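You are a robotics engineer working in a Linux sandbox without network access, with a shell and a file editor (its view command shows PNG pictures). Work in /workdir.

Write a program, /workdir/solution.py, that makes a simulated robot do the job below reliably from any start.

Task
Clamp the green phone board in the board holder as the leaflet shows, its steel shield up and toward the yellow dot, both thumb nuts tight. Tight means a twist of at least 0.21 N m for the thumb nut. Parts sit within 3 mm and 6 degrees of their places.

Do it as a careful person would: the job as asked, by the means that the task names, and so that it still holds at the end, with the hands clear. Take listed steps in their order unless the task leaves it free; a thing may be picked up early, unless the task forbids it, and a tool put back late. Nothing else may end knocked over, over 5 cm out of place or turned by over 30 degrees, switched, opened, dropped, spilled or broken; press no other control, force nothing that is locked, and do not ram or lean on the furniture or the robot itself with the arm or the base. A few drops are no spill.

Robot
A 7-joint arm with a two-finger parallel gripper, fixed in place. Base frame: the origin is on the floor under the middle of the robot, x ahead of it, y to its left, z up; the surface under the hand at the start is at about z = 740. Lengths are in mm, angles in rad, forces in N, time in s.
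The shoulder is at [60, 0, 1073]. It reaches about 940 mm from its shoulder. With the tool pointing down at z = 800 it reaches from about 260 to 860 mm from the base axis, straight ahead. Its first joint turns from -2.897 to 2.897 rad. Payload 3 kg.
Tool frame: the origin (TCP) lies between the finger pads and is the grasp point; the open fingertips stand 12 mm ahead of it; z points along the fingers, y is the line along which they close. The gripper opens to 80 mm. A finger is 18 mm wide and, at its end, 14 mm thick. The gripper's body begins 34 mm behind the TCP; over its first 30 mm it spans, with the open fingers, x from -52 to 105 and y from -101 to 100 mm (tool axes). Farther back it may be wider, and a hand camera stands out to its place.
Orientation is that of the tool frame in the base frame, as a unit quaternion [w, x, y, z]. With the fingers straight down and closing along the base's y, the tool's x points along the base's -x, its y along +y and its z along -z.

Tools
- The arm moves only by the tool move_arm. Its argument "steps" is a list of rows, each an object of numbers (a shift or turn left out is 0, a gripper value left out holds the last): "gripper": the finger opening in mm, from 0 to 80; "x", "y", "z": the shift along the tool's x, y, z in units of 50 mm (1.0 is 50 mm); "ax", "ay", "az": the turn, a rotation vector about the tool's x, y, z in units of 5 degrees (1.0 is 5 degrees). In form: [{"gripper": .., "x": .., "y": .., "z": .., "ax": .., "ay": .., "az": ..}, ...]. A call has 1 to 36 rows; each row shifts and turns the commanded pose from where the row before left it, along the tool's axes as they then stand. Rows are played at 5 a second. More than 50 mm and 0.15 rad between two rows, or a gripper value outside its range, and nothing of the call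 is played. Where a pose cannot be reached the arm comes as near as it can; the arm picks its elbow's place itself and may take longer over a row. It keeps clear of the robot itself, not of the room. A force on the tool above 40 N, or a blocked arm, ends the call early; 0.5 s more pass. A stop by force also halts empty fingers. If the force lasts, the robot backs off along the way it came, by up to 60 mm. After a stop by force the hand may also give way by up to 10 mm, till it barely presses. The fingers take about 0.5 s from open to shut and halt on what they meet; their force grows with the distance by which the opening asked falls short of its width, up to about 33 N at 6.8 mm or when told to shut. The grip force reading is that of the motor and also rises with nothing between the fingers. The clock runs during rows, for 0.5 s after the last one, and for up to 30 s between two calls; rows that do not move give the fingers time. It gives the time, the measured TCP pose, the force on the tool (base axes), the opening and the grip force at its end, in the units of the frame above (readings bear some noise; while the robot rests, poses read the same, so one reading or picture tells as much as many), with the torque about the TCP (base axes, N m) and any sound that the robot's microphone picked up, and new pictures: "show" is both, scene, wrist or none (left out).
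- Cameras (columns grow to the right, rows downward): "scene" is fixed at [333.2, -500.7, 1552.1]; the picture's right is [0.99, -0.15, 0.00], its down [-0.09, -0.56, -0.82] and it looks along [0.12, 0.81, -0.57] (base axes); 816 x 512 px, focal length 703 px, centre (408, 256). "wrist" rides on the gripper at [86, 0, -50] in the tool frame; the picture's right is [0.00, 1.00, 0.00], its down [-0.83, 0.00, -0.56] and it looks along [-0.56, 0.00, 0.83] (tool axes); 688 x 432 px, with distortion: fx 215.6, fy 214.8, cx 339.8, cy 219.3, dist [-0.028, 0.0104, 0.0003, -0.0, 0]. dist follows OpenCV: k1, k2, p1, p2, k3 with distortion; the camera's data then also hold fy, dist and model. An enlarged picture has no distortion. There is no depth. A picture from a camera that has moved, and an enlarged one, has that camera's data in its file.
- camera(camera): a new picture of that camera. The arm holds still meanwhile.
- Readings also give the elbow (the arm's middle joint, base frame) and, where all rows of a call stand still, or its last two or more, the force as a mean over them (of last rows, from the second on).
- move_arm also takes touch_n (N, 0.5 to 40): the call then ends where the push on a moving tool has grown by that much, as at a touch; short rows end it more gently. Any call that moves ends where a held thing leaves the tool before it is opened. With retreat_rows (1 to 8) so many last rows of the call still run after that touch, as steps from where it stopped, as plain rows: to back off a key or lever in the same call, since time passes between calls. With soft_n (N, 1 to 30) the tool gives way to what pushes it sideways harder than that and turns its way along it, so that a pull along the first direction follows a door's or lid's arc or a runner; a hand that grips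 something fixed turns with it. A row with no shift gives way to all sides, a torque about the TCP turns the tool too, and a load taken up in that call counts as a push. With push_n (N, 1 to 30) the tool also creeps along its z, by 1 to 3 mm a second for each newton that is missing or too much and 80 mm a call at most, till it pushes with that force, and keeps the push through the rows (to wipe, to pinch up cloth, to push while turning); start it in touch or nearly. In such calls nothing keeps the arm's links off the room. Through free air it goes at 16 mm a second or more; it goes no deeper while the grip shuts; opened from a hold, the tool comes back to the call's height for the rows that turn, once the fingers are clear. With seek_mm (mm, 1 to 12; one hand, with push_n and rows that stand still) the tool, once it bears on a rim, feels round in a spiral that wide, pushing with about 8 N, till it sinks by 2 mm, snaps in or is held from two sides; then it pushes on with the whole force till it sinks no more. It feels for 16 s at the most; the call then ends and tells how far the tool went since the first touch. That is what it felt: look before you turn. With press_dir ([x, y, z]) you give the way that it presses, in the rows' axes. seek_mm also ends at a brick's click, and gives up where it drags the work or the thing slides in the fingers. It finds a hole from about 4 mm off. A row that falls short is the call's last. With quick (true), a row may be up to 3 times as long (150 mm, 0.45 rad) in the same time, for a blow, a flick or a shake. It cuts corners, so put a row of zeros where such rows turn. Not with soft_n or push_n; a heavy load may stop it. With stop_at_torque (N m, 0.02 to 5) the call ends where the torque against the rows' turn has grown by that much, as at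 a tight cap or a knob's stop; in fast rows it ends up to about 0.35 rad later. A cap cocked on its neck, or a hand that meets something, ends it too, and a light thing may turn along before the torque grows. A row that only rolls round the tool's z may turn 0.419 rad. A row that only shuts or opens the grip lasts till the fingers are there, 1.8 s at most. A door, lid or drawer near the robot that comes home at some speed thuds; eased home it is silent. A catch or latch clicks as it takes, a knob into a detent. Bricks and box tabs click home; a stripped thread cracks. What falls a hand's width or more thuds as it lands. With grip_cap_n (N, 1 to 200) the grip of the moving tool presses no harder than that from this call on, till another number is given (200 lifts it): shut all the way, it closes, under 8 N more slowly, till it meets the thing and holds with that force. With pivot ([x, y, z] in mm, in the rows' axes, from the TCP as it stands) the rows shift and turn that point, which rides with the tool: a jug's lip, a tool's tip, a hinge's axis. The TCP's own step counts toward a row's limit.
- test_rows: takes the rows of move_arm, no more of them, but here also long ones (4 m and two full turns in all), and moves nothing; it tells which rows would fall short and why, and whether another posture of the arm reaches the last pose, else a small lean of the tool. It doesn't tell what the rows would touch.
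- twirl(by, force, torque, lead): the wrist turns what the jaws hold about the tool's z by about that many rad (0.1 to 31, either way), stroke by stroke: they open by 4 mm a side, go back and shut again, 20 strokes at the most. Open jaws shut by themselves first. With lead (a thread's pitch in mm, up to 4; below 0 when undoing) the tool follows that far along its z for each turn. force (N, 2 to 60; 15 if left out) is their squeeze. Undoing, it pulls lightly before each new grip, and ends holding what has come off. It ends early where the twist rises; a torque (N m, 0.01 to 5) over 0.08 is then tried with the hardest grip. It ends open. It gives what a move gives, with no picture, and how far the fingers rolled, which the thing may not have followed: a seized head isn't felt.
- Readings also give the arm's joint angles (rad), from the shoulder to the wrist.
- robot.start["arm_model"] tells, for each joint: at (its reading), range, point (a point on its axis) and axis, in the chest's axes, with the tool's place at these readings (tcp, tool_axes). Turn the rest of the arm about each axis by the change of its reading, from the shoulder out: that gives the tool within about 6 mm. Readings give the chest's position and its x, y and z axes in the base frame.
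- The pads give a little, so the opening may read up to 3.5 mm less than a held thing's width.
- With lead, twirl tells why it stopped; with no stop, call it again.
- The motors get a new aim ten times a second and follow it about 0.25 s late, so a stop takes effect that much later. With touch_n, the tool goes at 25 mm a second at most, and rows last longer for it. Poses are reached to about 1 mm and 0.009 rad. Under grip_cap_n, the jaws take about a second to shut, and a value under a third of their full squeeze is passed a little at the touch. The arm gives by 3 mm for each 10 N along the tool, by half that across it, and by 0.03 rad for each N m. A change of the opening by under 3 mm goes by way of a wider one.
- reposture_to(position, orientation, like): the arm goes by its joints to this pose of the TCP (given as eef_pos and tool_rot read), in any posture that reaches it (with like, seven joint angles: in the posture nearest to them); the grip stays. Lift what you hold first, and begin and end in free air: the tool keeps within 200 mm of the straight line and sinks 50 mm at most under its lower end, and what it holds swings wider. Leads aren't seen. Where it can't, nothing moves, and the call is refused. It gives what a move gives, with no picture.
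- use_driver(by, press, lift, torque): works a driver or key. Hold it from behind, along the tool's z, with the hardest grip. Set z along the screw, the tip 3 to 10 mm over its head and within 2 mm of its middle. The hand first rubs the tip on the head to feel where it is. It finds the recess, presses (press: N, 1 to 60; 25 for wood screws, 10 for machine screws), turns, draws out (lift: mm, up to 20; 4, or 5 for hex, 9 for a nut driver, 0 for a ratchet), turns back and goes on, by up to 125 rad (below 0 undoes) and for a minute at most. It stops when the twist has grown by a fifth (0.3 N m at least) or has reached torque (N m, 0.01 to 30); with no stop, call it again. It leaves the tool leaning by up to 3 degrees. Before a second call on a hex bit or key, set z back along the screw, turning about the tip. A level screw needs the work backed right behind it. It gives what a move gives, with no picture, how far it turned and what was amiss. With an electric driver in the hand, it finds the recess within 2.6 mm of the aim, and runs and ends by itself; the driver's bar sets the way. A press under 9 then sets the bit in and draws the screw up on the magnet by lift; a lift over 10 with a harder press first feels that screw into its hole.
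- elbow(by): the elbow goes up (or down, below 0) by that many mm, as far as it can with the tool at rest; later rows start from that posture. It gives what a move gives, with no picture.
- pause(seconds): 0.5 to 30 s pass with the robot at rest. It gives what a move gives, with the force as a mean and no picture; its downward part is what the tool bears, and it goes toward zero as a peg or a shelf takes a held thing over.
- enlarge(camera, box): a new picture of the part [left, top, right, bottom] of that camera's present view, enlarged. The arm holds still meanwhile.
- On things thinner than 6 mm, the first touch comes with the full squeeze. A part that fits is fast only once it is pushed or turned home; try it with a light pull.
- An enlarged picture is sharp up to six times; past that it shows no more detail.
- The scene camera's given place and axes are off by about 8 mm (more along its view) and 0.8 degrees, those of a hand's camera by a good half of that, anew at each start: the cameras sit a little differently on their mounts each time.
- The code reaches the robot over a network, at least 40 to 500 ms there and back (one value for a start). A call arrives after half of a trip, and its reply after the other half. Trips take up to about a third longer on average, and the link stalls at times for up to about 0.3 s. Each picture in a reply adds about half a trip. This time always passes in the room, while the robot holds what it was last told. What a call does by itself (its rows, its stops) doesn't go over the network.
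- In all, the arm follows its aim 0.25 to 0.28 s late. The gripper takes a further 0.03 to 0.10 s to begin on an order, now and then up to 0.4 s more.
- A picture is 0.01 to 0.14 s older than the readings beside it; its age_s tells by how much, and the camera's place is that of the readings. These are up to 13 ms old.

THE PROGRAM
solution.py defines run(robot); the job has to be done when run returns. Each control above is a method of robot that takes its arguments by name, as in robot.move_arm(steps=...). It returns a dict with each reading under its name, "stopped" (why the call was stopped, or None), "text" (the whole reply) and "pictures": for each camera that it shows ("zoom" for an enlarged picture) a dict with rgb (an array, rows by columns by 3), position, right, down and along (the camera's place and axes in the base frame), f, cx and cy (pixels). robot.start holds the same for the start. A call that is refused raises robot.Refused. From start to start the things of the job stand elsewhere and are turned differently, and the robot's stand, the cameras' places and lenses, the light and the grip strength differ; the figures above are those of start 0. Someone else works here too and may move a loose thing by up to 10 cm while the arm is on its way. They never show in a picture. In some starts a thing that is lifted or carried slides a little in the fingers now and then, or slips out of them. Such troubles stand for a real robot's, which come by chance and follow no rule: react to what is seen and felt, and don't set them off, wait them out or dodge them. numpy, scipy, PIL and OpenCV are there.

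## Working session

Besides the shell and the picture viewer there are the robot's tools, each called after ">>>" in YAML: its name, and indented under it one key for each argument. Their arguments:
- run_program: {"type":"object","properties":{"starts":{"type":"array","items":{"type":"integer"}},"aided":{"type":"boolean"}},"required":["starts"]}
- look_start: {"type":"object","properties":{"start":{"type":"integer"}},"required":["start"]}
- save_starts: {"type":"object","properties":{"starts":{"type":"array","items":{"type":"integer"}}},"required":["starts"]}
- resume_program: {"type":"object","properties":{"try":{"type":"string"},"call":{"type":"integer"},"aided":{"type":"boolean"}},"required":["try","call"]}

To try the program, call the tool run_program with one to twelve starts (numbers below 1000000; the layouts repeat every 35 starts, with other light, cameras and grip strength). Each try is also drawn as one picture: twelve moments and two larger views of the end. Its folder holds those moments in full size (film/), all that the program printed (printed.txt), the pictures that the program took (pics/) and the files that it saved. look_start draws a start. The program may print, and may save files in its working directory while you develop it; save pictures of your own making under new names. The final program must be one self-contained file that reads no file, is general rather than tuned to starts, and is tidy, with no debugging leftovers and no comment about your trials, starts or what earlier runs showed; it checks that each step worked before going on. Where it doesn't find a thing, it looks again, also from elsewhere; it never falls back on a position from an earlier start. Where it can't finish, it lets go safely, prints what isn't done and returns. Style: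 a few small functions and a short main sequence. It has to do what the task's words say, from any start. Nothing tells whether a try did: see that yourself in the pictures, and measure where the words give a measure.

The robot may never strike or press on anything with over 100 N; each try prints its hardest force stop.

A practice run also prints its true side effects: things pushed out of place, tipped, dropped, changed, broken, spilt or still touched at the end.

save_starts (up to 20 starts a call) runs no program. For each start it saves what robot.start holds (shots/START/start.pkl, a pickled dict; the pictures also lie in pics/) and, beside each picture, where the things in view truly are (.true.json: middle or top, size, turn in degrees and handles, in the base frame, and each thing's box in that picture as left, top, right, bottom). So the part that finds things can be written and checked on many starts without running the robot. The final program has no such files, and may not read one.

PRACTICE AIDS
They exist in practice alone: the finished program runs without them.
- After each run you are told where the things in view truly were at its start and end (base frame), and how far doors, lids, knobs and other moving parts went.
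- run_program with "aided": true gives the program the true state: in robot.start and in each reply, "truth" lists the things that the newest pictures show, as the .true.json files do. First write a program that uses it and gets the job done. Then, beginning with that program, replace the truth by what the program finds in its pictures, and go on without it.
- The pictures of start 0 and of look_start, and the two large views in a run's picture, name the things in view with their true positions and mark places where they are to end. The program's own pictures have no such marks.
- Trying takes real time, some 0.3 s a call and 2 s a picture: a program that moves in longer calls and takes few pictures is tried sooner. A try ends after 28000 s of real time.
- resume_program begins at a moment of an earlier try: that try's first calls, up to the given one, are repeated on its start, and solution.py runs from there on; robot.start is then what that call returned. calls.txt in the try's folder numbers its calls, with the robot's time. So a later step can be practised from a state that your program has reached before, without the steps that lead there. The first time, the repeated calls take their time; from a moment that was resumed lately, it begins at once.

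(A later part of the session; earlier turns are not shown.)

```bash
cd /workdir && ls src tools runs && wc -l src/* && cat src/a_geom* src/b_view* src/c_shape* src/c_things*
```

```text
runs:
001_start0
003_start0
004_start0
005_start0
006_start1
006_start10
006_start13
006_start16
006_start18
006_start19
006_start5
006_start7
007_start0
007_start1
007_start10
007_start16
008_start0
008_start1
008_start10
008_start16
009_start1
010_start1
011_start11
011_start12
011_start13
011_start18
011_start2
011_start3
011_start4
011_start5
011_start6
011_start7
011_start8
011_start9
012_start11
012_start12
012_start13
012_start18
012_start2
012_start3
012_start4
012_start5
012_start6
012_start7
012_start8
012_start9
013_start1
014_start1
014_start14
014_start15
014_start16
014_start17
014_start18
014_start19
014_start2
014_start3
014_start6
014_start7
014_start9

src:
a_geom.py
b_view.py
c_shape.py
c_things.py
d_fit.py
e_arm.py
f_bench.py
g_plan.py
h_hand.py
i_nut.py

tools:
ba0.py
boards.pkl
boards2.pkl
build.sh
bundle.pkl
bundle.py
bundle2.pkl
bundle2.py
cal6.pkl
cal6.py
cal7.py
dbg.py
e1.py
e2.py
e3.py
exp.sh
layouts.pkl
lg.sh
mont.py
mot.py
plan_stats.py
reco.py
rect0.py
seated.py
stand.py
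wrap.py
   60 src/a_geom.py
   85 src/b_view.py
   97 src/c_shape.py
   60 src/c_things.py
  111 src/d_fit.py
  124 src/e_arm.py
  192 src/f_bench.py
   90 src/g_plan.py
  137 src/h_hand.py
   77 src/i_nut.py
 1033 total
import functools
import itertools
from typing import NamedTuple

import cv2
import numpy as np
from scipy.spatial.transform import Rotation

TABLE_Z = 740.0
SHOULDER = np.array([60.0, 0.0, 1073.0])


# ---------------------------------------------------------------- poses (4 x 4, mm)

def pose(shift=(0, 0, 0), turn=(0, 0, 0)):
    T = np.eye(4)
    T[:3, :3] = Rotation.from_rotvec(turn).as_matrix()
    T[:3, 3] = shift
    return T


def flat(x=0.0, y=0.0, z=0.0, yaw=0.0):
    return pose((x, y, z), (0, 0, yaw))


def inv(T):
    return np.linalg.inv(T)


def apply(T, points):
    return np.asarray(points) @ T[:3, :3].T + T[:3, 3]


def turn_of(T):
    return Rotation.from_matrix(T[:3, :3]).as_rotvec()


def yaw_of(T):
    return np.arctan2(T[1, 0], T[0, 0])


def tilt_of(T):
    return np.arccos(np.clip(T[2, 2], -1, 1))


def apart(A, B):
    return np.linalg.norm(A[:3, 3] - B[:3, 3])


def raised(T, height):
    return flat(z=height) @ T


def unit(v):
    return v / np.maximum(np.linalg.norm(v, axis=-1, keepdims=True), 1e-9)


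CAMERA_IN_TOOL = pose((86.2, 0, -51.6), (0, -0.597, 0)) @ flat(yaw=np.pi / 2)


# ---------------------------------------------------------------- pictures

class View:
    """A picture with its camera; mount corrects the camera's reported pose."""

    def __init__(self, picture, mount=np.eye(4), opening=80):
        self.picture, self.mount, self.opening = picture, mount, opening
        self.reported = np.eye(4)
        axes = np.column_stack([picture["right"], picture["down"], picture["along"]])
        self.reported[:3, :3] = Rotation.from_matrix(axes).as_matrix()
        self.reported[:3, 3] = picture["position"]
        self.image = (picture["rgb"].astype(np.float32) / 128) ** 2.2 + 0.04
        self.size = np.array(self.image.shape[1::-1])

    @property
    def camera(self):
        return self.reported @ self.mount

    def project(self, points):
        p = self.picture
        local = apply(inv(self.camera), points)
        x, y = np.moveaxis(local[..., :2] / np.maximum(local[..., 2:], 1e-3), -1, 0)
        k1, k2, p1, p2, k3 = p.get("dist", np.zeros(5))
        r2 = np.minimum(x * x + y * y, 9)
        radial = 1 + r2 * (k1 + r2 * (k2 + r2 * k3))
        x, y = x * radial + 2 * p1 * x * y + p2 * (r2 + 2 * x * x), y * radial + 2 * p2 * x * y + p1 * (r2 + 2 * y * y)
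        return np.stack([p["f"] * x + p["cx"], p.get("fy", p["f"]) * y + p["cy"]], -1)

    def shows(self, pixels, margin=0):
        return np.all((pixels > margin) & (pixels < self.size - margin), -1)

    def sample(self, pixels):
        at = np.clip(pixels - 0.5, -10, 10000).astype(np.float32)
        return cv2.remap(self.image, at[..., 0], at[..., 1], cv2.INTER_LINEAR, borderMode=cv2.BORDER_REPLICATE)


class TopMap:
    """A picture redrawn as seen from above at one height, sorted by colour against the table's."""

    def __init__(self, view, middle, half, z, step):
        self.z, self.step, self.corner = z, step, np.asarray(middle[:2]) - half
        ticks = np.arange(0, 2 * half, step)
        self.points = np.stack(np.broadcast_arrays(*np.meshgrid(ticks, ticks), 0), -1) + [*self.corner, z]
        pixels = view.project(self.points)
        self.seen = view.shows(pixels)
        r, g, b = np.moveaxis(np.log(view.sample(pixels)), -1, 0) / 2.2
        greenish = self.seen & (r - g < -0.04) & (r - g > -0.45) & (b - g < 0.03) & (b - g > -0.4)
        table = [np.median(c[greenish]) if greenish.any() else 0 for c in (r - g, b - g, g)]
        red, blue, light = r - g - table[0], b - g - table[1], g - table[2]
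        colours = {
            "table": (np.hypot(red, blue) < 0.1) & (light > -0.7),
            "blue": (blue > 0.36) & (blue - red > 0.42),
            "brass": (blue < -0.3) & (red > 0.1),
            "green": (red < -0.22) & (blue < 0.1),
            "grey": (red > 0.04) & (blue > 0.02) & (red + blue > 0.17) & (abs(red - blue) < 0.25),
            "black": (light < -0.45) & (red > 0.0) & (blue > 0.0) & (abs(red - blue) < 0.25)}
        near_green = cv2.blur(colours["green"].astype(np.float32), 2 * (int(70 / step),)) > 0.06
        colours["green"] = near_green & ~(colours["table"] | colours["black"] | colours["blue"])
        self.masks = {name: (mask & self.seen).astype(np.float32) for name, mask in colours.items()}

    def at(self, mask, points):
        cell = np.clip(np.round((points[..., :2] - self.corner) / self.step).astype(int), 0, len(mask) - 1)
        return mask[cell[..., 1], cell[..., 0]]

    def share(self, mask, size, yaw, ring=0.0):
        """For each place, how much of a rectangle there (or of a ring round it) the mask covers."""
        reach = int((np.hypot(*size) / 2 + 1.5 * ring) / self.step) + 1
        x, y = np.meshgrid(*2 * [np.arange(-reach, reach + 1) * self.step])
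        c, s = np.cos(yaw), np.sin(yaw)
        beyond = np.maximum(abs(c * x + s * y) - size[0] / 2, abs(c * y - s * x) - size[1] / 2)
        kernel = ((beyond > ring / 3) & (beyond < ring) if ring else beyond < 0).astype(np.float32)
        return cv2.filter2D(mask, -1, kernel / kernel.sum(), borderType=cv2.BORDER_CONSTANT)

    def rectangles(self, inside, outside, size, count, turns=24):
        """The best matches of a rectangle, as (score, pose)."""
        yaws = np.arange(turns) * np.pi / turns
        scores = np.array([self.share(inside, size, a) * self.share(outside, size, a, 9 + self.step) for a in yaws])
        best, found = scores.max(0), []
        for _ in range(count):
            row, col = np.unravel_index(best.argmax(), best.shape)
            found.append((best[row, col], flat(*self.points[row, col], yaws[scores[:, row, col].argmax()])))
            best[np.linalg.norm(self.points - self.points[row, col], axis=-1) < 0.9 * min(size)] = -1
        return found


# ---------------------------------------------------------------- shapes

def box(x0, x1, y0, y1, z0, z1):
    return np.array([(x0, y0), (x1, y0), (x1, y1), (x0, y1)], float), z0, z1


def polygon(x, y, radius, sides, z0, z1):
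    a = (np.arange(sides) + 0.5) * 2 * np.pi / sides
    return np.column_stack([x + radius * np.cos(a), y + radius * np.sin(a)]), z0, z1


class Shape:
    """Upright convex prisms. Those in `drawn`, and the level circles (x, y, z, radius, 1 or -1 for facing up or down),
    give the edges sought in pictures."""

    def __init__(self, drawn=(), plain=(), circles=(), spacing=1.5, rounding=0.5, bevelled=False):
        self.bevelled = bevelled
        self.faces = [self.planes(*prism) for prism in (*drawn, *plain)]
        edges = [self.prism_edges(*prism, spacing, rounding) for prism in drawn]
        edges += [self.circle_edges(*circle) for circle in circles]
        self.edges = np.concatenate(edges) if edges else None
        self.on_circle = np.concatenate([np.full(len(e), k >= len(drawn)) for k, e in enumerate(edges)] or [[]])
        self.skin = np.concatenate([self.prism_edges(*prism, np.ptp(prism[0]) ** 0.5 / 2, 0)[:, 0] for prism in (*drawn, *plain)])
        self.vertices = np.array([(*xy, z) for outline, *heights in (*drawn, *plain) for xy in outline for z in heights])
        self.low, self.high = self.skin.min(0), self.skin.max(0)
        self.size, self.middle = self.high - self.low, (self.high + self.low) / 2
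        self.corners = np.array(list(itertools.product(*zip(self.low, self.high))))

    @staticmethod
    def planes(outline, z0, z1):
        along = unit(np.roll(outline, -1, 0) - outline)
        normals = np.column_stack([along[:, 1], -along[:, 0], 0 * along[:, 0]])
        return np.vstack([normals, (0, 0, 1), (0, 0, -1)]), np.r_[(normals[:, :2] * outline).sum(1), z1, -z0]

    @classmethod
    def prism_edges(cls, outline, z0, z1, spacing, rounding):
        """Rows of (point, direction, normal of one face, normal of the other)."""
        normals, rows = cls.planes(outline, z0, z1)[0], []
        for k, (a, b) in enumerate(zip(outline, np.roll(outline, -1, 0))):
            lines = [((*a, z1), (*b, z1), normals[-2]), ((*a, z0), (*b, z0), normals[-1])]
            if rounding < 1:
                lines.append(((*a, z0), (*a, z1), normals[(k - 1) % len(outline)]))
            for start, end, other in lines:
                span = np.subtract(end, start)
                length = np.linalg.norm(span)
                rows += [(start + span * s / length, span / length, normals[k], other)
                         for s in np.linspace(rounding, length - rounding, int(length / spacing) + 2)]
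        return np.array(rows)

    @staticmethod
    def circle_edges(x, y, z, radius, side):
        angles = np.arange(28) * 2 * np.pi / 28
        return np.array([((x + radius * c, y + radius * s, z), (-s, c, 0), (0, 0, side), (0, 0, side))
                         for c, s in zip(np.cos(angles), np.sin(angles))])

    def distance(self, points):
        return np.min([(normals @ points.T - offsets[:, None]).max(0) for normals, offsets in self.faces], 0)

    def hides(self, points, eye, grown):
        hidden = np.zeros(len(points), bool)
        for normals, offsets in self.faces:
            rate = (eye - points) @ normals.T
            cross = (offsets + grown - points @ normals.T) / np.where(abs(rate) < 1e-9, 1e-9, rate)
            enter, leave = np.where(rate < 0, cross, 0).max(1), np.where(rate < 0, 1, cross).min(1)
            hidden |= np.maximum(enter, 0) < np.minimum(leave, 1)
        return hidden


class Thing(NamedTuple):
    shape: Shape
    T: np.ndarray


def lowest(*things):
    """How far the lowest point of some things is above the table."""
    return min(apply(T, shape.vertices)[:, 2].min() for shape, T in things) - TABLE_Z


def gap(a, b):
    """The room between two things, below zero where they overlap."""
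    a_in_b = inv(b.T) @ a.T
    corners = apply(a_in_b, a.shape.corners)
    coarse = np.maximum(corners.min(0) - b.shape.high, b.shape.low - corners.max(0)).max()
    if coarse > 20:
        return coarse
    return min(b.shape.distance(apply(a_in_b, a.shape.skin)).min(), a.shape.distance(apply(inv(a_in_b), b.shape.skin)).min())


@functools.cache
def hand_shape(opening, with_camera=True):
    w = opening / 2
    fingers = [box(-x, x, *sorted((side * (w + y0), side * (w + y1))), z0, z1) for side in (-1, 1) for x, y0, y1, z0, z1 in
               ((9, 0, 14.7, -6, 12), (9.5, 7, 21, -15, -6), (10.5, 10, 26, -34, -15))]
    body = [box(-30, 30, -104, 104, -130, -32), box(-55, -30, -18, 18, -85, -39), box(-50, 50, -50, 50, -260, -100)]
    return Shape(plain=fingers + body + [box(30, 108, -17, 17, -95, -32)] * with_camera)


# ---------------------------------------------------------------- the holder and its parts

class Hold(NamedTuple):
    """A way to take a part between the pads."""
    frame: np.ndarray   # on the face that is to be up, with y across the pads
    width: float
    places: np.ndarray  # where along x the fingers may stand
    bites: tuple        # how far below that face the fingertips may reach


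def holds(prism, bites, inset, widest=60, yaws=(0,)):
    """The holds on a box, from all its sides."""
    outline, z0, z1 = prism
    low, high, found = np.r_[outline.min(0), z0], np.r_[outline.max(0), z1], []
    for yaw, turn in itertools.product(yaws, Rotation.create_group("O")):
        length, width, height = abs((high - low) @ turn.as_matrix())
        frame, end = flat(yaw=yaw) @ pose((low + high) / 2, turn.as_rotvec()) @ flat(z=height / 2), max(0, length / 2 - inset)
        if 20 < width < widest:
            found.append(Hold(frame, width, np.linspace(-end, end, 1 + 2 * int(np.ceil(end / 7))), bites))
    return found


class Part(Shape):
    """A loose part. lookalikes: turns that look the same from afar; entry: its height over the base where it starts into
    its seat; flips and sides: the turns that lay it on its top and stand it on a side."""

    def __init__(self, name, colour, lookalikes, entry, flips, sides, ways, **shape):
        super().__init__(**shape)
        self.name, self.colour, self.lookalikes, self.entry = name, colour, np.radians(lookalikes), entry
        self.flips, self.sides, self.holds = np.radians(flips), np.radians(sides), ways


def bores(top):
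    return [(x, 0, z, radius, side) for x, radius in ((2, 3.35), (18, 2.85)) for z, side in ((top, 1), (0, -1))]


BASE_Z, STUD_X, STUD_TOP = TABLE_Z + 12, 72.0, 35.0
BASE = Shape([box(-111.8, 111.8, -39.85, 39.85, -12, -0.2)],
             [polygon(side * x, 0, r, 6, 0, h) for side in (-1, 1) for x, r, h in ((STUD_X, 3.3, STUD_TOP), (88, 2.8, 24))],
             [(x, y, 0.3, 2.7, 1) for x in (-104.3, 104.3) for y in (-32, 32)], spacing=3, rounding=4, bevelled=True)
STAND = Shape([box(-44, 44, -33, 33, 0, 3)], [box(x - 4, x + 4, -30, 30, 3, 12) for x in (-34, 34)], spacing=2.5, rounding=2)
LEAFLET = Shape(plain=[box(-330, 330, -7, 150, 0, 310)])
SHIELD = box(-39.9, -8.2, -19.8, 19.9, 1.6, 4.4)

BLOCK = Part("jaw block", "blue", (0, 90, 180, 270), STUD_TOP, [(0, 173, 0)], [(0, 90, 0), (0, -90, 0), (90, 0, 0), (-90, 0, 0)],
             holds(box(-25, 25, -28.9, 28.9, 0, 12.1), (9.5, 6.5), 8),
             drawn=[box(-14.5, 25, -28.9, 28.9, 0, 13.6), box(-25, -14.5, -28.9, 28.9, 0, 12.1)], circles=bores(13.6),
             plain=[box(x0, x1, *sorted((side * y, side * 28.9)), 12, 18) for side in (-1, 1) for x0, x1, y in ((-25, -14.5, 25.5), (-14.5, -10, 15))])
BOARD = Part("phone board", "green", (0, 180), 18, [(180, 0, 0)], [],
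             holds(box(-55, 55, -25, 25, 0, 1.6), (7, 4.8), 13) + holds(SHIELD, (4,), 6, widest=35),
             drawn=[box(-55, 55, -25, 25, 1.3, 1.6), SHIELD, box(0, 15, -1.9, 13, 1.6, 3), box(24.1, 38, 6.1, 18.9, 1.6, 5.5),
                    box(22.1, 39.9, -19.9, -4.1, 1.6, 3.7)], plain=[box(-55, 55, -25, 25, 0, 1.3)], spacing=2.5)
BAR = Part("clamp bar", "black", (0, 180), STUD_TOP, [], [(90, 0, 0)], holds(box(-23.9, 23.9, -11.9, 11.9, 0, 8), (6.5, 4), 5),
           drawn=[box(-23.9, 23.9, -11.9, 11.9, 0, 8)], circles=bores(8), rounding=3)
NUT = Part("thumb nut", "brass", (0, 10, 20), STUD_TOP, [(180, 0, 0)], [(90, 0, 0)],
           holds(box(-13.5, 13.5, -13.5, 13.5, 5, 14), (9, 6.5), 10, yaws=np.radians((0, 30, 60))),
           drawn=[polygon(0, 0, 14, 12, 5, 13.9)], plain=[polygon(0, 0, 6, 6, 0, 5)],
           circles=[(0, 0, 14, 3.35, 1), (0, 0, 0, 3.35, -1), (0, 0, 0, 6, -1)], rounding=0.9)
```

```bash
cd /workdir && cat src/d_fit* src/e_arm* src/f_bench*
```

```text
# ---------------------------------------------------------------- fitting shapes to pictures

class Fit(NamedTuple):
    T: np.ndarray
    outline: float      # share of the visible edges that the picture shows
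    circles: float      # the same for holes and marks; where none show, a little less than the outline's
    evidence: float     # edge points met less those missed
    mount: np.ndarray


def visible_edges(view, shape, T, others):
    eye = apply(inv(T), view.camera[:3, 3])
    points = shape.edges[:, 0]
    facing = np.einsum("nk,nfk->nf", unit(eye - points), shape.edges[:, 2:])
    keep = (facing.max(1) > 0.05) & view.shows(view.project(apply(T, points)), 4) & ~shape.hides(points, eye, -0.1)
    if shape.bevelled:
        keep &= shape.on_circle | ((facing[:, 0] < 0.05) & (points[:, 2] > shape.low[2]))
    hand = Thing(hand_shape(view.opening, False), view.reported @ inv(CAMERA_IN_TOOL))
    for other in (*others, hand):
        there = inv(other.T) @ T
        keep &= ~other.shape.hides(apply(there, points), apply(there, eye), 0.4)
        if other.shape is BASE:
            keep &= ~shape.on_circle | (BASE.distance(apply(there, points)) > 3)
    return keep


def edge_candidates(view, points, directions, reach):
    """Across each projected edge point, the four best steps in colour: their offsets (mm) and strengths."""
    pixels = view.project(points)
    along = unit(view.project(points + 0.1 * directions) - pixels)
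    across = along[:, ::-1] * [-1, 1]
    scale = view.picture["f"] / apply(inv(view.camera), points)[:, 2]
    step = np.maximum(reach * scale / 24, 0.3)
    line = pixels[:, None] + (np.arange(-26, 27) * step[:, None])[..., None] * across[:, None]
    half = (np.maximum(step, 0.9)[:, None] * across)[:, None]
    left, right = (sum(view.sample(line + k * along[:, None] + side * half) for k in (-2, -1, 0, 1, 2)) for side in (-1, 1))
    g = np.linalg.norm((right - left) / (right + left).mean(1, keepdims=True), axis=-1)
    before, middle, after = g[:, :-2], g[:, 1:-1], g[:, 2:]
    peaks = np.where((middle > before) & (middle >= after), middle, 0)
    offsets = np.arange(-25, 26) + 0.5 * (before - after) / np.minimum(before - 2 * middle + after, -1e-6)
    best = np.argsort(-peaks, axis=1)[:, :4]
    peaks = np.take_along_axis(peaks, best, 1)
    strengths = peaks ** 2 / (peaks ** 2 + 0.07 ** 2) * (0.6 + 0.4 * peaks / (peaks[:, :1] + 1e-6))
    return pixels, across / scale[:, None], np.take_along_axis(offsets, best, 1) * (step / scale)[:, None], strengths, scale


def agreement(offsets, strengths, predicted, tolerance):
    """For each trial and edge point, the best candidate's weight and its offset."""
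    weights = strengths * np.exp(-0.5 * ((offsets - predicted[..., None]) / tolerance[:, None]) ** 2)
    best = weights.argmax(-1)[..., None]
    return np.take_along_axis(weights, best, -1)[..., 0], np.take_along_axis(np.broadcast_to(offsets, weights.shape), best, -1)[..., 0]


def fit(shape, T, views, spread, reaches, others=(), mount_spread=None):
    """Moves a shape from T till its edges lie on the pictures'. spread: how far off T may be (3 shifts, 3 turns, own axes)."""
    spread = np.r_[spread, mount_spread] if mount_spread is not None else np.array(spread, float)
    mount, x, random = views[0].mount, np.zeros(len(spread)), np.random.default_rng(0)

    def placed(x):
        v = x * spread
        if len(v) > 6:
            for view in views:
                view.mount = mount @ pose(v[6:9], v[9:])
        return T @ pose(v[:3], v[3:6])

    for level, reach in enumerate(reaches):
        rows = []
        for view in views:
            now = placed(x)
            keep = visible_edges(view, shape, now, others)
            if keep.sum() < 12:
                continue
            points = shape.edges[keep, 0]
            pixels, across, offsets, strengths, scale = edge_candidates(view, apply(now, points), shape.edges[keep, 1] @ now[:3, :3].T, reach)
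            slopes = [((view.project(apply(placed(x + 0.01 * e), points)) - pixels) * across).sum(1) * 100 for e in np.eye(len(x))]
            rows.append((np.transpose(slopes), offsets, strengths, scale, shape.on_circle[keep]))
        if not rows:
            return Fit(placed(0 * x), 0.0, 0.0, 0.0, mount)
        slopes, offsets, strengths, scale, on_circle = map(np.concatenate, zip(*rows))
        trials = np.zeros((1, len(x)))
        if level == 0:
            scatter = np.minimum(1, 0.4 * reach / (np.sqrt((slopes ** 2).mean(0)) + 1e-9))
            trials = np.vstack([trials, random.normal(size=(40, len(x))) * scatter])
        for share in (0.3, 0.2, 0.14, 0.1, 0.1):
            tolerance = np.maximum(share * reach, 0.8 / scale)
            weights, targets = agreement(offsets, strengths, trials @ slopes.T, tolerance)
            trust = weights / (4 * tolerance ** 2)
            normal = (slopes.T * trust[:, None]) @ slopes + np.eye(len(x))
            trials = np.linalg.solve(normal, ((trust * targets) @ slopes - x)[..., None])[..., 0]
        best = trials[(weights.sum(1) - 0.5 * ((x + trials) ** 2).sum(1)).argmax()]
        x = x + best
    met = agreement(offsets, strengths, slopes @ best, np.maximum(0.3, 1.2 / scale))[0]
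    outline = met[~on_circle].sum() / max((~on_circle).sum(), 20)
    circles = met[on_circle].mean() if on_circle.sum() > 13 else outline - 0.05
    return Fit(placed(x), outline, circles, (met - 0.45).sum(), views[0].mount)


def sunk(thing, others):
    """How deep a thing's edges or its middle lie in the table or in other things."""
    points = apply(thing.T, np.vstack([thing.shape.skin, thing.shape.middle]))
    return -min([lowest(thing)] + [shape.distance(apply(inv(T), points)).min() for shape, T in others])


def best_fit(shape, starts, view, spread, reaches, others, axes=np.eye(4)):
    """Fits from several starts, with a spread along the given axes; returns the best convincing pose, or None."""
    own = [np.sqrt(np.reshape(spread, (2, 3)) ** 2 @ (inv(axes) @ T)[:3, :3] ** 2).ravel() for T in starts]
    fits = [fit(shape, T, [view], spread, reaches, others) for T, spread in zip(starts, own)]
    good = [found for found in fits if min(found.outline, found.circles) > 0.58 and sunk(Thing(shape, found.T), others) < 3.5]
    return max(good, key=lambda found: found.evidence).T if good else None


# ---------------------------------------------------------------- the arm

class Trouble(Exception):
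    """A step did not work out."""


def hand_pose(position, heading, pitch=0.0, roll=0.0):
    """The tool pointing down, its camera looking along heading; a pitch above zero swings the fingers toward the camera."""
    return flat(*position, heading) @ pose(turn=(0, np.pi, 0)) @ pose(turn=(0, pitch, 0)) @ pose(turn=(roll, 0, 0))


def bearing(point):
    return np.arctan2(*(point[:2] - SHOULDER[:2])[::-1])


def wrist_turn(T):
    """How far the last joint stands from the middle of its range."""
    return (yaw_of(T) - bearing(apply(T, (0, 0, -207))) - np.pi / 4) % (2 * np.pi) - np.pi


def reachable(T, spare=0.0):
    x, y, z = apply(inv(T), SHOULDER)
    outward = T[:2, 2] @ unit(T[:2, 3] - SHOULDER[:2])
    return 300 < np.hypot(z + 207, np.hypot(x, y) - 88) < 715 - spare and abs(wrist_turn(T)) < 2.68 and abs(outward) < 0.65


def within_reach(T):
    """The pose, drawn toward the robot as far as the arm needs."""
    for _ in range(30):
        if not reachable(T, 10):
            T = pose(apply(flat(yaw=bearing(T[:3, 3])), (-10, 0, 0))) @ T
    return T


def path(A, B, step):
    """Poses on the straight way from A to B, turning the way round that the wrist allows."""
    swing = wrist_turn(B) - wrist_turn(A) + bearing(apply(B, (0, 0, -207))) - bearing(apply(A, (0, 0, -207)))
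    lean = turn_of(inv(flat(yaw=swing) @ A) @ B)
    count = int(max(apart(A, B) / step, (abs(swing) + np.linalg.norm(lean)) / 0.135)) + 1
    poses = []
    for t in np.linspace(0, 1, count + 1):
        poses.append(flat(yaw=t * swing) @ A @ pose(turn=t * lean))
        poses[-1][:3, 3] = (1 - t) * A[:3, 3] + t * B[:3, 3]
    return poses


def rows_along(poses):
    steps = [inv(a) @ b for a, b in zip(poses, poses[1:])]
    return [dict(zip(("x", "y", "z", "ax", "ay", "az"), map(float, (*s[:3, 3] / 50, *np.degrees(turn_of(s)) / 5)))) for s in steps]


class Arm:
    """The robot's calls in terms of tool poses, reckoned in the frame of the hand camera's readings."""

    def __init__(self, robot):
        self.robot, self.mount, self.offset, self.held = robot, np.eye(4), np.zeros(3), None
        self.note(robot.start)

    def note(self, reply):
        w, x, y, z = reply["tool_rot"]
        self.reply, self.opening = reply, reply["gripper_width"]
        self.T = pose(reply["eef_pos"] + self.offset, Rotation.from_quat((x, y, z, w)).as_rotvec())
        return reply["stopped"]

    def play(self, rows, **options):
        """Plays rows of any number; returns why they were stopped, or None."""
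        for first in range(0, len(rows), 36):
            if self.note(self.robot.move_arm(steps=rows[first:first + 36], **options)):
                return self.reply["stopped"]
        return None

    def move(self, *targets):
        poses = [self.T]
        for target in targets:
            poses += path(poses[-1], target, 40)[1:] + [target]
        stopped = self.play(rows_along(poses + poses[-1:]))
        if stopped or apart(self.T, targets[-1]) > 8:
            raise Trouble(f"the arm did not get to its pose ({stopped})")

    def settle(self, target):
        """Goes to a pose close by, and corrects till it is met."""
        for _ in range(4):
            self.move(target)
            if apart(self.T, target) < 0.55:
                return

    def feel(self, target, force):
        """Goes up or down toward the target till something pushes back; returns how far it fell short."""
        way = np.sign(target[2, 3] - self.T[2, 3])
        self.play(rows_along(path(self.T, target, 4)), touch_n=force)
        return way * (target[2, 3] - self.T[2, 3])

    def grip(self, opening):
        self.play([{"gripper": float(opening)}, {"z": 0.0}])

    def clear(self, T):
        """The pose, raised till the hand and what it holds pass over everything on the holder."""
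        load = [Thing(self.held.part, T @ self.held.in_hand)] if self.held else []
        return raised(T, max(0, 64 - lowest(Thing(hand_shape(80), T), *load)))

    def look(self, points=None):
        """A picture from the hand camera, enlarged round the given points if there are any."""
        if points is None:
            picture = self.robot.camera(camera="wrist")["pictures"]["wrist"]
        else:
            lens = View(self.robot.start["pictures"]["wrist"], self.mount)
            lens.reported = self.T @ CAMERA_IN_TOOL
            pixels = np.clip(lens.project(points), 0, lens.size)
            half = max(*(np.ptp(pixels, axis=0) / lens.size / 2 + 0.012), 1 / 12) * lens.size
            middle = np.clip((pixels.min(0) + pixels.max(0)) / 2, half, lens.size - half)
            frame = np.clip([middle - half, middle + half], 0, lens.size)
            picture = self.robot.enlarge(camera="wrist", box=[int(v) for v in frame.flat])["pictures"]["zoom"]
        view = View(picture, self.mount, round(self.opening))
        self.T = view.reported @ inv(CAMERA_IN_TOOL)
        self.offset = self.T[:3, 3] - self.reply["eef_pos"]
        return view


def viewpoint(point, heading, height, back, pitch=0.0, roll=0.0):
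    """The tool pose that puts the camera so high above a point and so far back from it."""
    T = hand_pose(apply(flat(*point, heading), (-back, 0, height)), heading, pitch, roll)
    return T @ pose(-CAMERA_IN_TOOL[:3, 3])


# ---------------------------------------------------------------- finding things

LOOKOUTS = ((0, 0, 0), (130, -30, 0.5), (-130, -30, -0.5), (0, -120, 0.9))    # shift and turn from the base
BASE_VIEWS = ((-1.0, 125, 70, 0, 0), (0.2, 190, 90, 0, 0.3), (1.2, 210, 0, 0.45, 0), (2.1, 125, 70, 0, 0), (3.2, 190, 60, 0, -0.3))
LYING = (4, 4, 0.01, 1e-4, 1e-4, 0.1), (8, 4, 2, 1)     # spreads and reaches of a fit
ANYHOW = (5, 5, 5, 0.12, 0.12, 0.1), (8, 4, 2, 1.2)
NEARBY = (3, 3, 3, 0.06, 0.06, 0.06), (6, 3, 1.5, 0.8)
SNUG = (1.5, 1.5, 1.5, 0.03, 0.03, 0.04), (3, 1.5, 0.8)


def around(thing, margin):
    """The corners of a box with a margin round a thing."""
    shape = thing.shape
    return apply(thing.T, shape.corners + margin * np.sign(shape.corners - shape.corners.mean(0)) * [1, 1, 0.3])


def lookout(base, x=0, y=0, turn=0):
    return within_reach(viewpoint(apply(base, (x, y, 0)), yaw_of(base) + np.pi / 2 + turn, 370, 110, 0.26))


def facing_robot(T):
    return T if (T - pose(SHOULDER))[:2, 3] @ T[:2, 1] > 0 else T @ flat(yaw=np.pi)


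def find_base(arm):
    """Looks for the holder's plate with the scene camera, and then at each likely place with the hand camera."""
    for _ in range(3):
        top = TopMap(View(arm.robot.camera(camera="scene")["pictures"]["scene"]), SHOULDER, 950, BASE_Z, 4)
        for _, guess in top.rectangles(top.masks["grey"], top.masks["table"], BASE.size[:2], 3, 36):
            arm.move(raised(arm.T, max(0, TABLE_Z + 330 - arm.T[2, 3])), lookout(facing_robot(guess)))
            near = TopMap(arm.look(), guess[:3, 3], 230, BASE_Z, 2)
            guess = facing_robot(near.rectangles(near.masks["grey"], 1 - near.masks["grey"], BASE.size[:2], 1, 60)[0][1])
            view = arm.look(around(Thing(BASE, guess), 25))
            found = fit_base(guess, [view])
            if found.outline > 0.6 and found.circles > 0.3:
                return found, view
    raise Trouble("the board holder is not to be seen")


def fit_base(T, views):
    return fit(BASE, T, views, (8, 8, 0.01, 1e-5, 1e-5, 0.03), (12, 6, 3, 1.5, 1.2), mount_spread=(3, 3, 9, 0.009, 0.009, 0.009))


def measure_base(arm):
    """Views the plate from all sides: that gives its pose and how the hand camera sits on its mount."""
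    found, view = find_base(arm)
    views, middle = [view], found.T[:3, 3]
    for heading, *stance in BASE_VIEWS:
        arm.mount = found.mount
        arm.move(within_reach(viewpoint(middle, bearing(middle) + heading, *stance)))
        views.append(arm.look(around(Thing(BASE, found.T), 15)))
        found = fit_base(found.T, views)
    if found.outline < 0.65:
        raise Trouble("the views of the board holder do not agree")
    arm.mount = found.mount
    return found.T


def find_leaflet(view, base):
    """The leaflet leans back from the straight edge where the table's colour ends behind the holder."""
    top = TopMap(view, base[:3, 3], 420, TABLE_Z, 2)
    strip = np.stack(np.meshgrid(np.arange(-150, 151, 6), np.arange(2, 30, 3), 0), -1).reshape(-1, 3)
    edges = [base @ flat(0, y, -12, turn) for y in range(70, 340, 3) for turn in np.arange(-0.6, 0.61, 0.03)]
    edge = max(edges, key=lambda T: np.mean(top.at(top.masks["table"], apply(T, strip * [1, -1, 1])) - top.at(top.masks["table"], apply(T, strip))))
    return Thing(LEAFLET, edge @ pose(turn=(-0.42, 0, 0)))


def find_dot(view, base):
    """Toward which end of the plate the yellow dot lies: 1 or -1."""
    top = TopMap(view, base[:3, 3], 120, BASE_Z, 1)
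    on_plate = apply(inv(base), top.points[top.masks["brass"] > 0])
    on_plate = on_plate[np.all(abs(on_plate[:, :2]) < (60, 37), 1)]
    if len(on_plate) < 25:
        raise Trouble("the yellow dot is not to be seen")
    return np.sign(np.median(on_plate[:, 0]))


def laid(part, guess, eye, turns, yaws, height=0):
    """A part in each of some turns, resting at a height over the table on the line of sight to a guess."""
    ray, poses = (eye - guess[:3, 3]) / (eye[2] - guess[2, 3]), []
    for turn, yaw in itertools.product(turns, yaws):
        T = flat(*guess[:3, 3], yaw_of(guess) + yaw) @ pose(turn=turn) @ pose(-part.middle)
        poses.append(pose(ray * (height - lowest(Thing(part, T)))) @ T)
    return poses


def recognise(part, guess, view, others, seats):
    """The part's pose near a guess: in a seat, lying on the table, or else tilted or on top of something."""
    eye, level = view.camera[:3, 3], [(0, 0, 0), *part.flips]
    tilts = [*level, (0.3, 0, 0), (-0.3, 0, 0), (0, 0.15, 0), (0, -0.15, 0)]
    stages = [([T for T in seats if apart(T, guess) < 35], SNUG)]
    stages += [(laid(part, guess, eye, level, part.lookalikes), LYING)] * (part is not BOARD)
    stages += [(laid(part, guess @ flat(shift), eye, tilts, part.lookalikes, height), ANYHOW)
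               for height in (0, 12, 25) for shift in (0, 15, -15)]
    poses = (best_fit(part, starts, view, *search, others) for starts, search in stages)
    return next((T for T in poses if T is not None), None)


def recognise_fallen(part, guess, view, others):
    """The pose of a part that lies any way up: fits from many turns, then again and again from round the best ones."""
    turns, random = [*part.flips, *part.sides, (0.6, 0, 0), (-0.6, 0, 0), (0, 0.5, 0), (0, -0.5, 0)], np.random.default_rng(0)
    starts = [T for height in (0, 12, 25) for T in laid(part, guess, view.camera[:3, 3], turns, np.radians(range(0, 360, 30)), height)]
    for _ in range(3):
        fits = [fit(part, T, [view], *ANYHOW, others) for T in starts]
        fits.sort(key=lambda found: 10 * max(2, sunk(Thing(part, found.T), others)) - found.evidence)
        starts = [found.T @ pose(random.normal(0, 3 * k, 3), random.normal(0, 0.15 * k, 3)) for found in fits[:6] for k in [0] + 9 * [1]]
    return best_fit(part, starts, view, *ANYHOW, others)


class Bench:
    """What is known to stand on the table."""

    def __init__(self, arm):
        self.arm, self.base = arm, measure_base(arm)
        self.seated, self.loose, self.stand, self.top = [], [], None, None
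        arm.move(lookout(self.base))
        self.leaflet = find_leaflet(arm.look(), self.base)
        dot = find_dot(arm.look(around(Thing(BASE, self.base), 5)), self.base)
        ends = [self.base @ flat(yaw=turn) for turn in (0, np.pi)]
        self.seats = {BLOCK: [end @ flat(STUD_X - 2) for end in ends],
                      BOARD: [ends[int(dot > 0)] @ flat(z=12.1)],
                      BAR: [end @ flat(STUD_X - 2, 0, 13.7) for end in ends],
                      NUT: [end @ flat(STUD_X, 0, 21.7) for end in ends]}

    def free_seats(self, part):
        return [T for T in self.seats[part] if not any(thing.shape is part and apart(thing.T, T) < 20 for thing in self.seated)]

    def in_seat(self, thing):
        """Whether a part is level at one of its seats; a nut may still stand high on its stud."""
        off = min((inv(seat) @ thing.T for seat in self.seats[thing.shape]), key=lambda T: np.linalg.norm(T[:3, 3]))
        placed = np.hypot(*off[:2, 3]) < 2.5 and tilt_of(off) < 0.07
        return placed and (abs(off[2, 3]) < 12 if thing.shape is NUT else abs(off[2, 3]) < 2.2 and abs(yaw_of(off)) < 0.09)

    def knows(self, part, T, within):
        """Whether a known part of this kind is near the line of sight to a pose."""
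        eye = apply(self.arm.T, CAMERA_IN_TOOL[:3, 3])
        return any(thing.shape is part and np.linalg.norm(np.cross(thing.T[:3, 3] - eye, unit(T[:3, 3] - eye))) < within for thing in self.things())

    def things(self, but=None):
        return [thing for thing in (Thing(BASE, self.base), self.leaflet, self.stand, *self.seated, *self.loose) if thing and thing is not but]

    def travel(self, target):
        """Goes up, across and down to a pose; turns the hand over the holder where the straight way nears the leaflet."""
        start, end = self.arm.clear(self.arm.T), self.arm.clear(target)
        room = [gap(Thing(hand_shape(80), T), self.leaflet) if reachable(T) else -99 for T in path(start, end, 25)]
        if min(room) > min(15, room[0] - 2, room[-1] - 2):
            return self.arm.move(start, end, target)
        hub = apply(self.base, (0, -100, max(start[2, 3], end[2, 3]) - BASE_Z))
        self.arm.move(start, *(pose(hub, turn_of(T)) for T in (start, end)), end, target)

    def search(self, part, fallen=False):
        """Adds the loose parts of one kind that the last lookout shows."""
        mask, seats = self.top.masks[part.colour], self.free_seats(part)
        missing = len(seats)
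        for score, guess in self.top.rectangles(mask, 1 - mask, part.size[:2], 6, 1 if part is NUT else 24):
            if missing and score > (0.25 if fallen else 0.45) and not self.knows(part, guess, 0.75 * part.size[1]):
                view = self.arm.look(around(Thing(part, guess), 25))
                T = recognise_fallen(part, guess, view, self.things()) if fallen else recognise(part, guess, view, self.things(), seats)
                if T is not None and not self.knows(part, T, 12):
                    self.loose.append(Thing(part, T))
                    missing -= 1

    def search_stand(self):
        """The stand on which the board lies, and which it may hide for the most part."""
        black = self.top.masks["black"]
        for _, guess in self.top.rectangles(np.maximum(black, 0.6 * self.top.masks["green"]), 1 - black, STAND.size[:2], 3):
            view = self.arm.look(around(Thing(STAND, guess), 25))
            starts = [flat(*guess[:2, 3], TABLE_Z, yaw_of(guess)) @ flat(x, y) for x in (-12, 0, 12) for y in (-12, 0, 12)]
            found = max((fit(STAND, T, [view], *LYING, self.things()) for T in starts), key=lambda found: found.evidence)
            if found.outline > 0.5:
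                return Thing(STAND, found.T)
        return None

    def survey(self, wanted, first):
        """Finds the loose parts afresh, from one lookout after another till there are some of the wanted kind; returns these."""
        for fallen, shift in itertools.product((False, True), np.roll(LOOKOUTS, -first, 0)):
            self.travel(lookout(self.base, *shift))
            self.arm.grip(80)
            self.top, self.loose = TopMap(self.arm.look(), apply(self.base, (0, -40, 0)), 450, TABLE_Z + 10, 2), []
            before_leaflet = apply(inv(self.leaflet.T), self.top.points)[..., 1] < 0
            self.top.masks = {name: mask * before_leaflet for name, mask in self.top.masks.items()}
            for part in self.seats:
                self.search(part)
            if fallen:
                self.search(wanted, fallen)
            self.stand = self.stand or self.search_stand()
            found = [thing for thing in self.loose if thing.shape is wanted]
            if found:
                break
        return found
```

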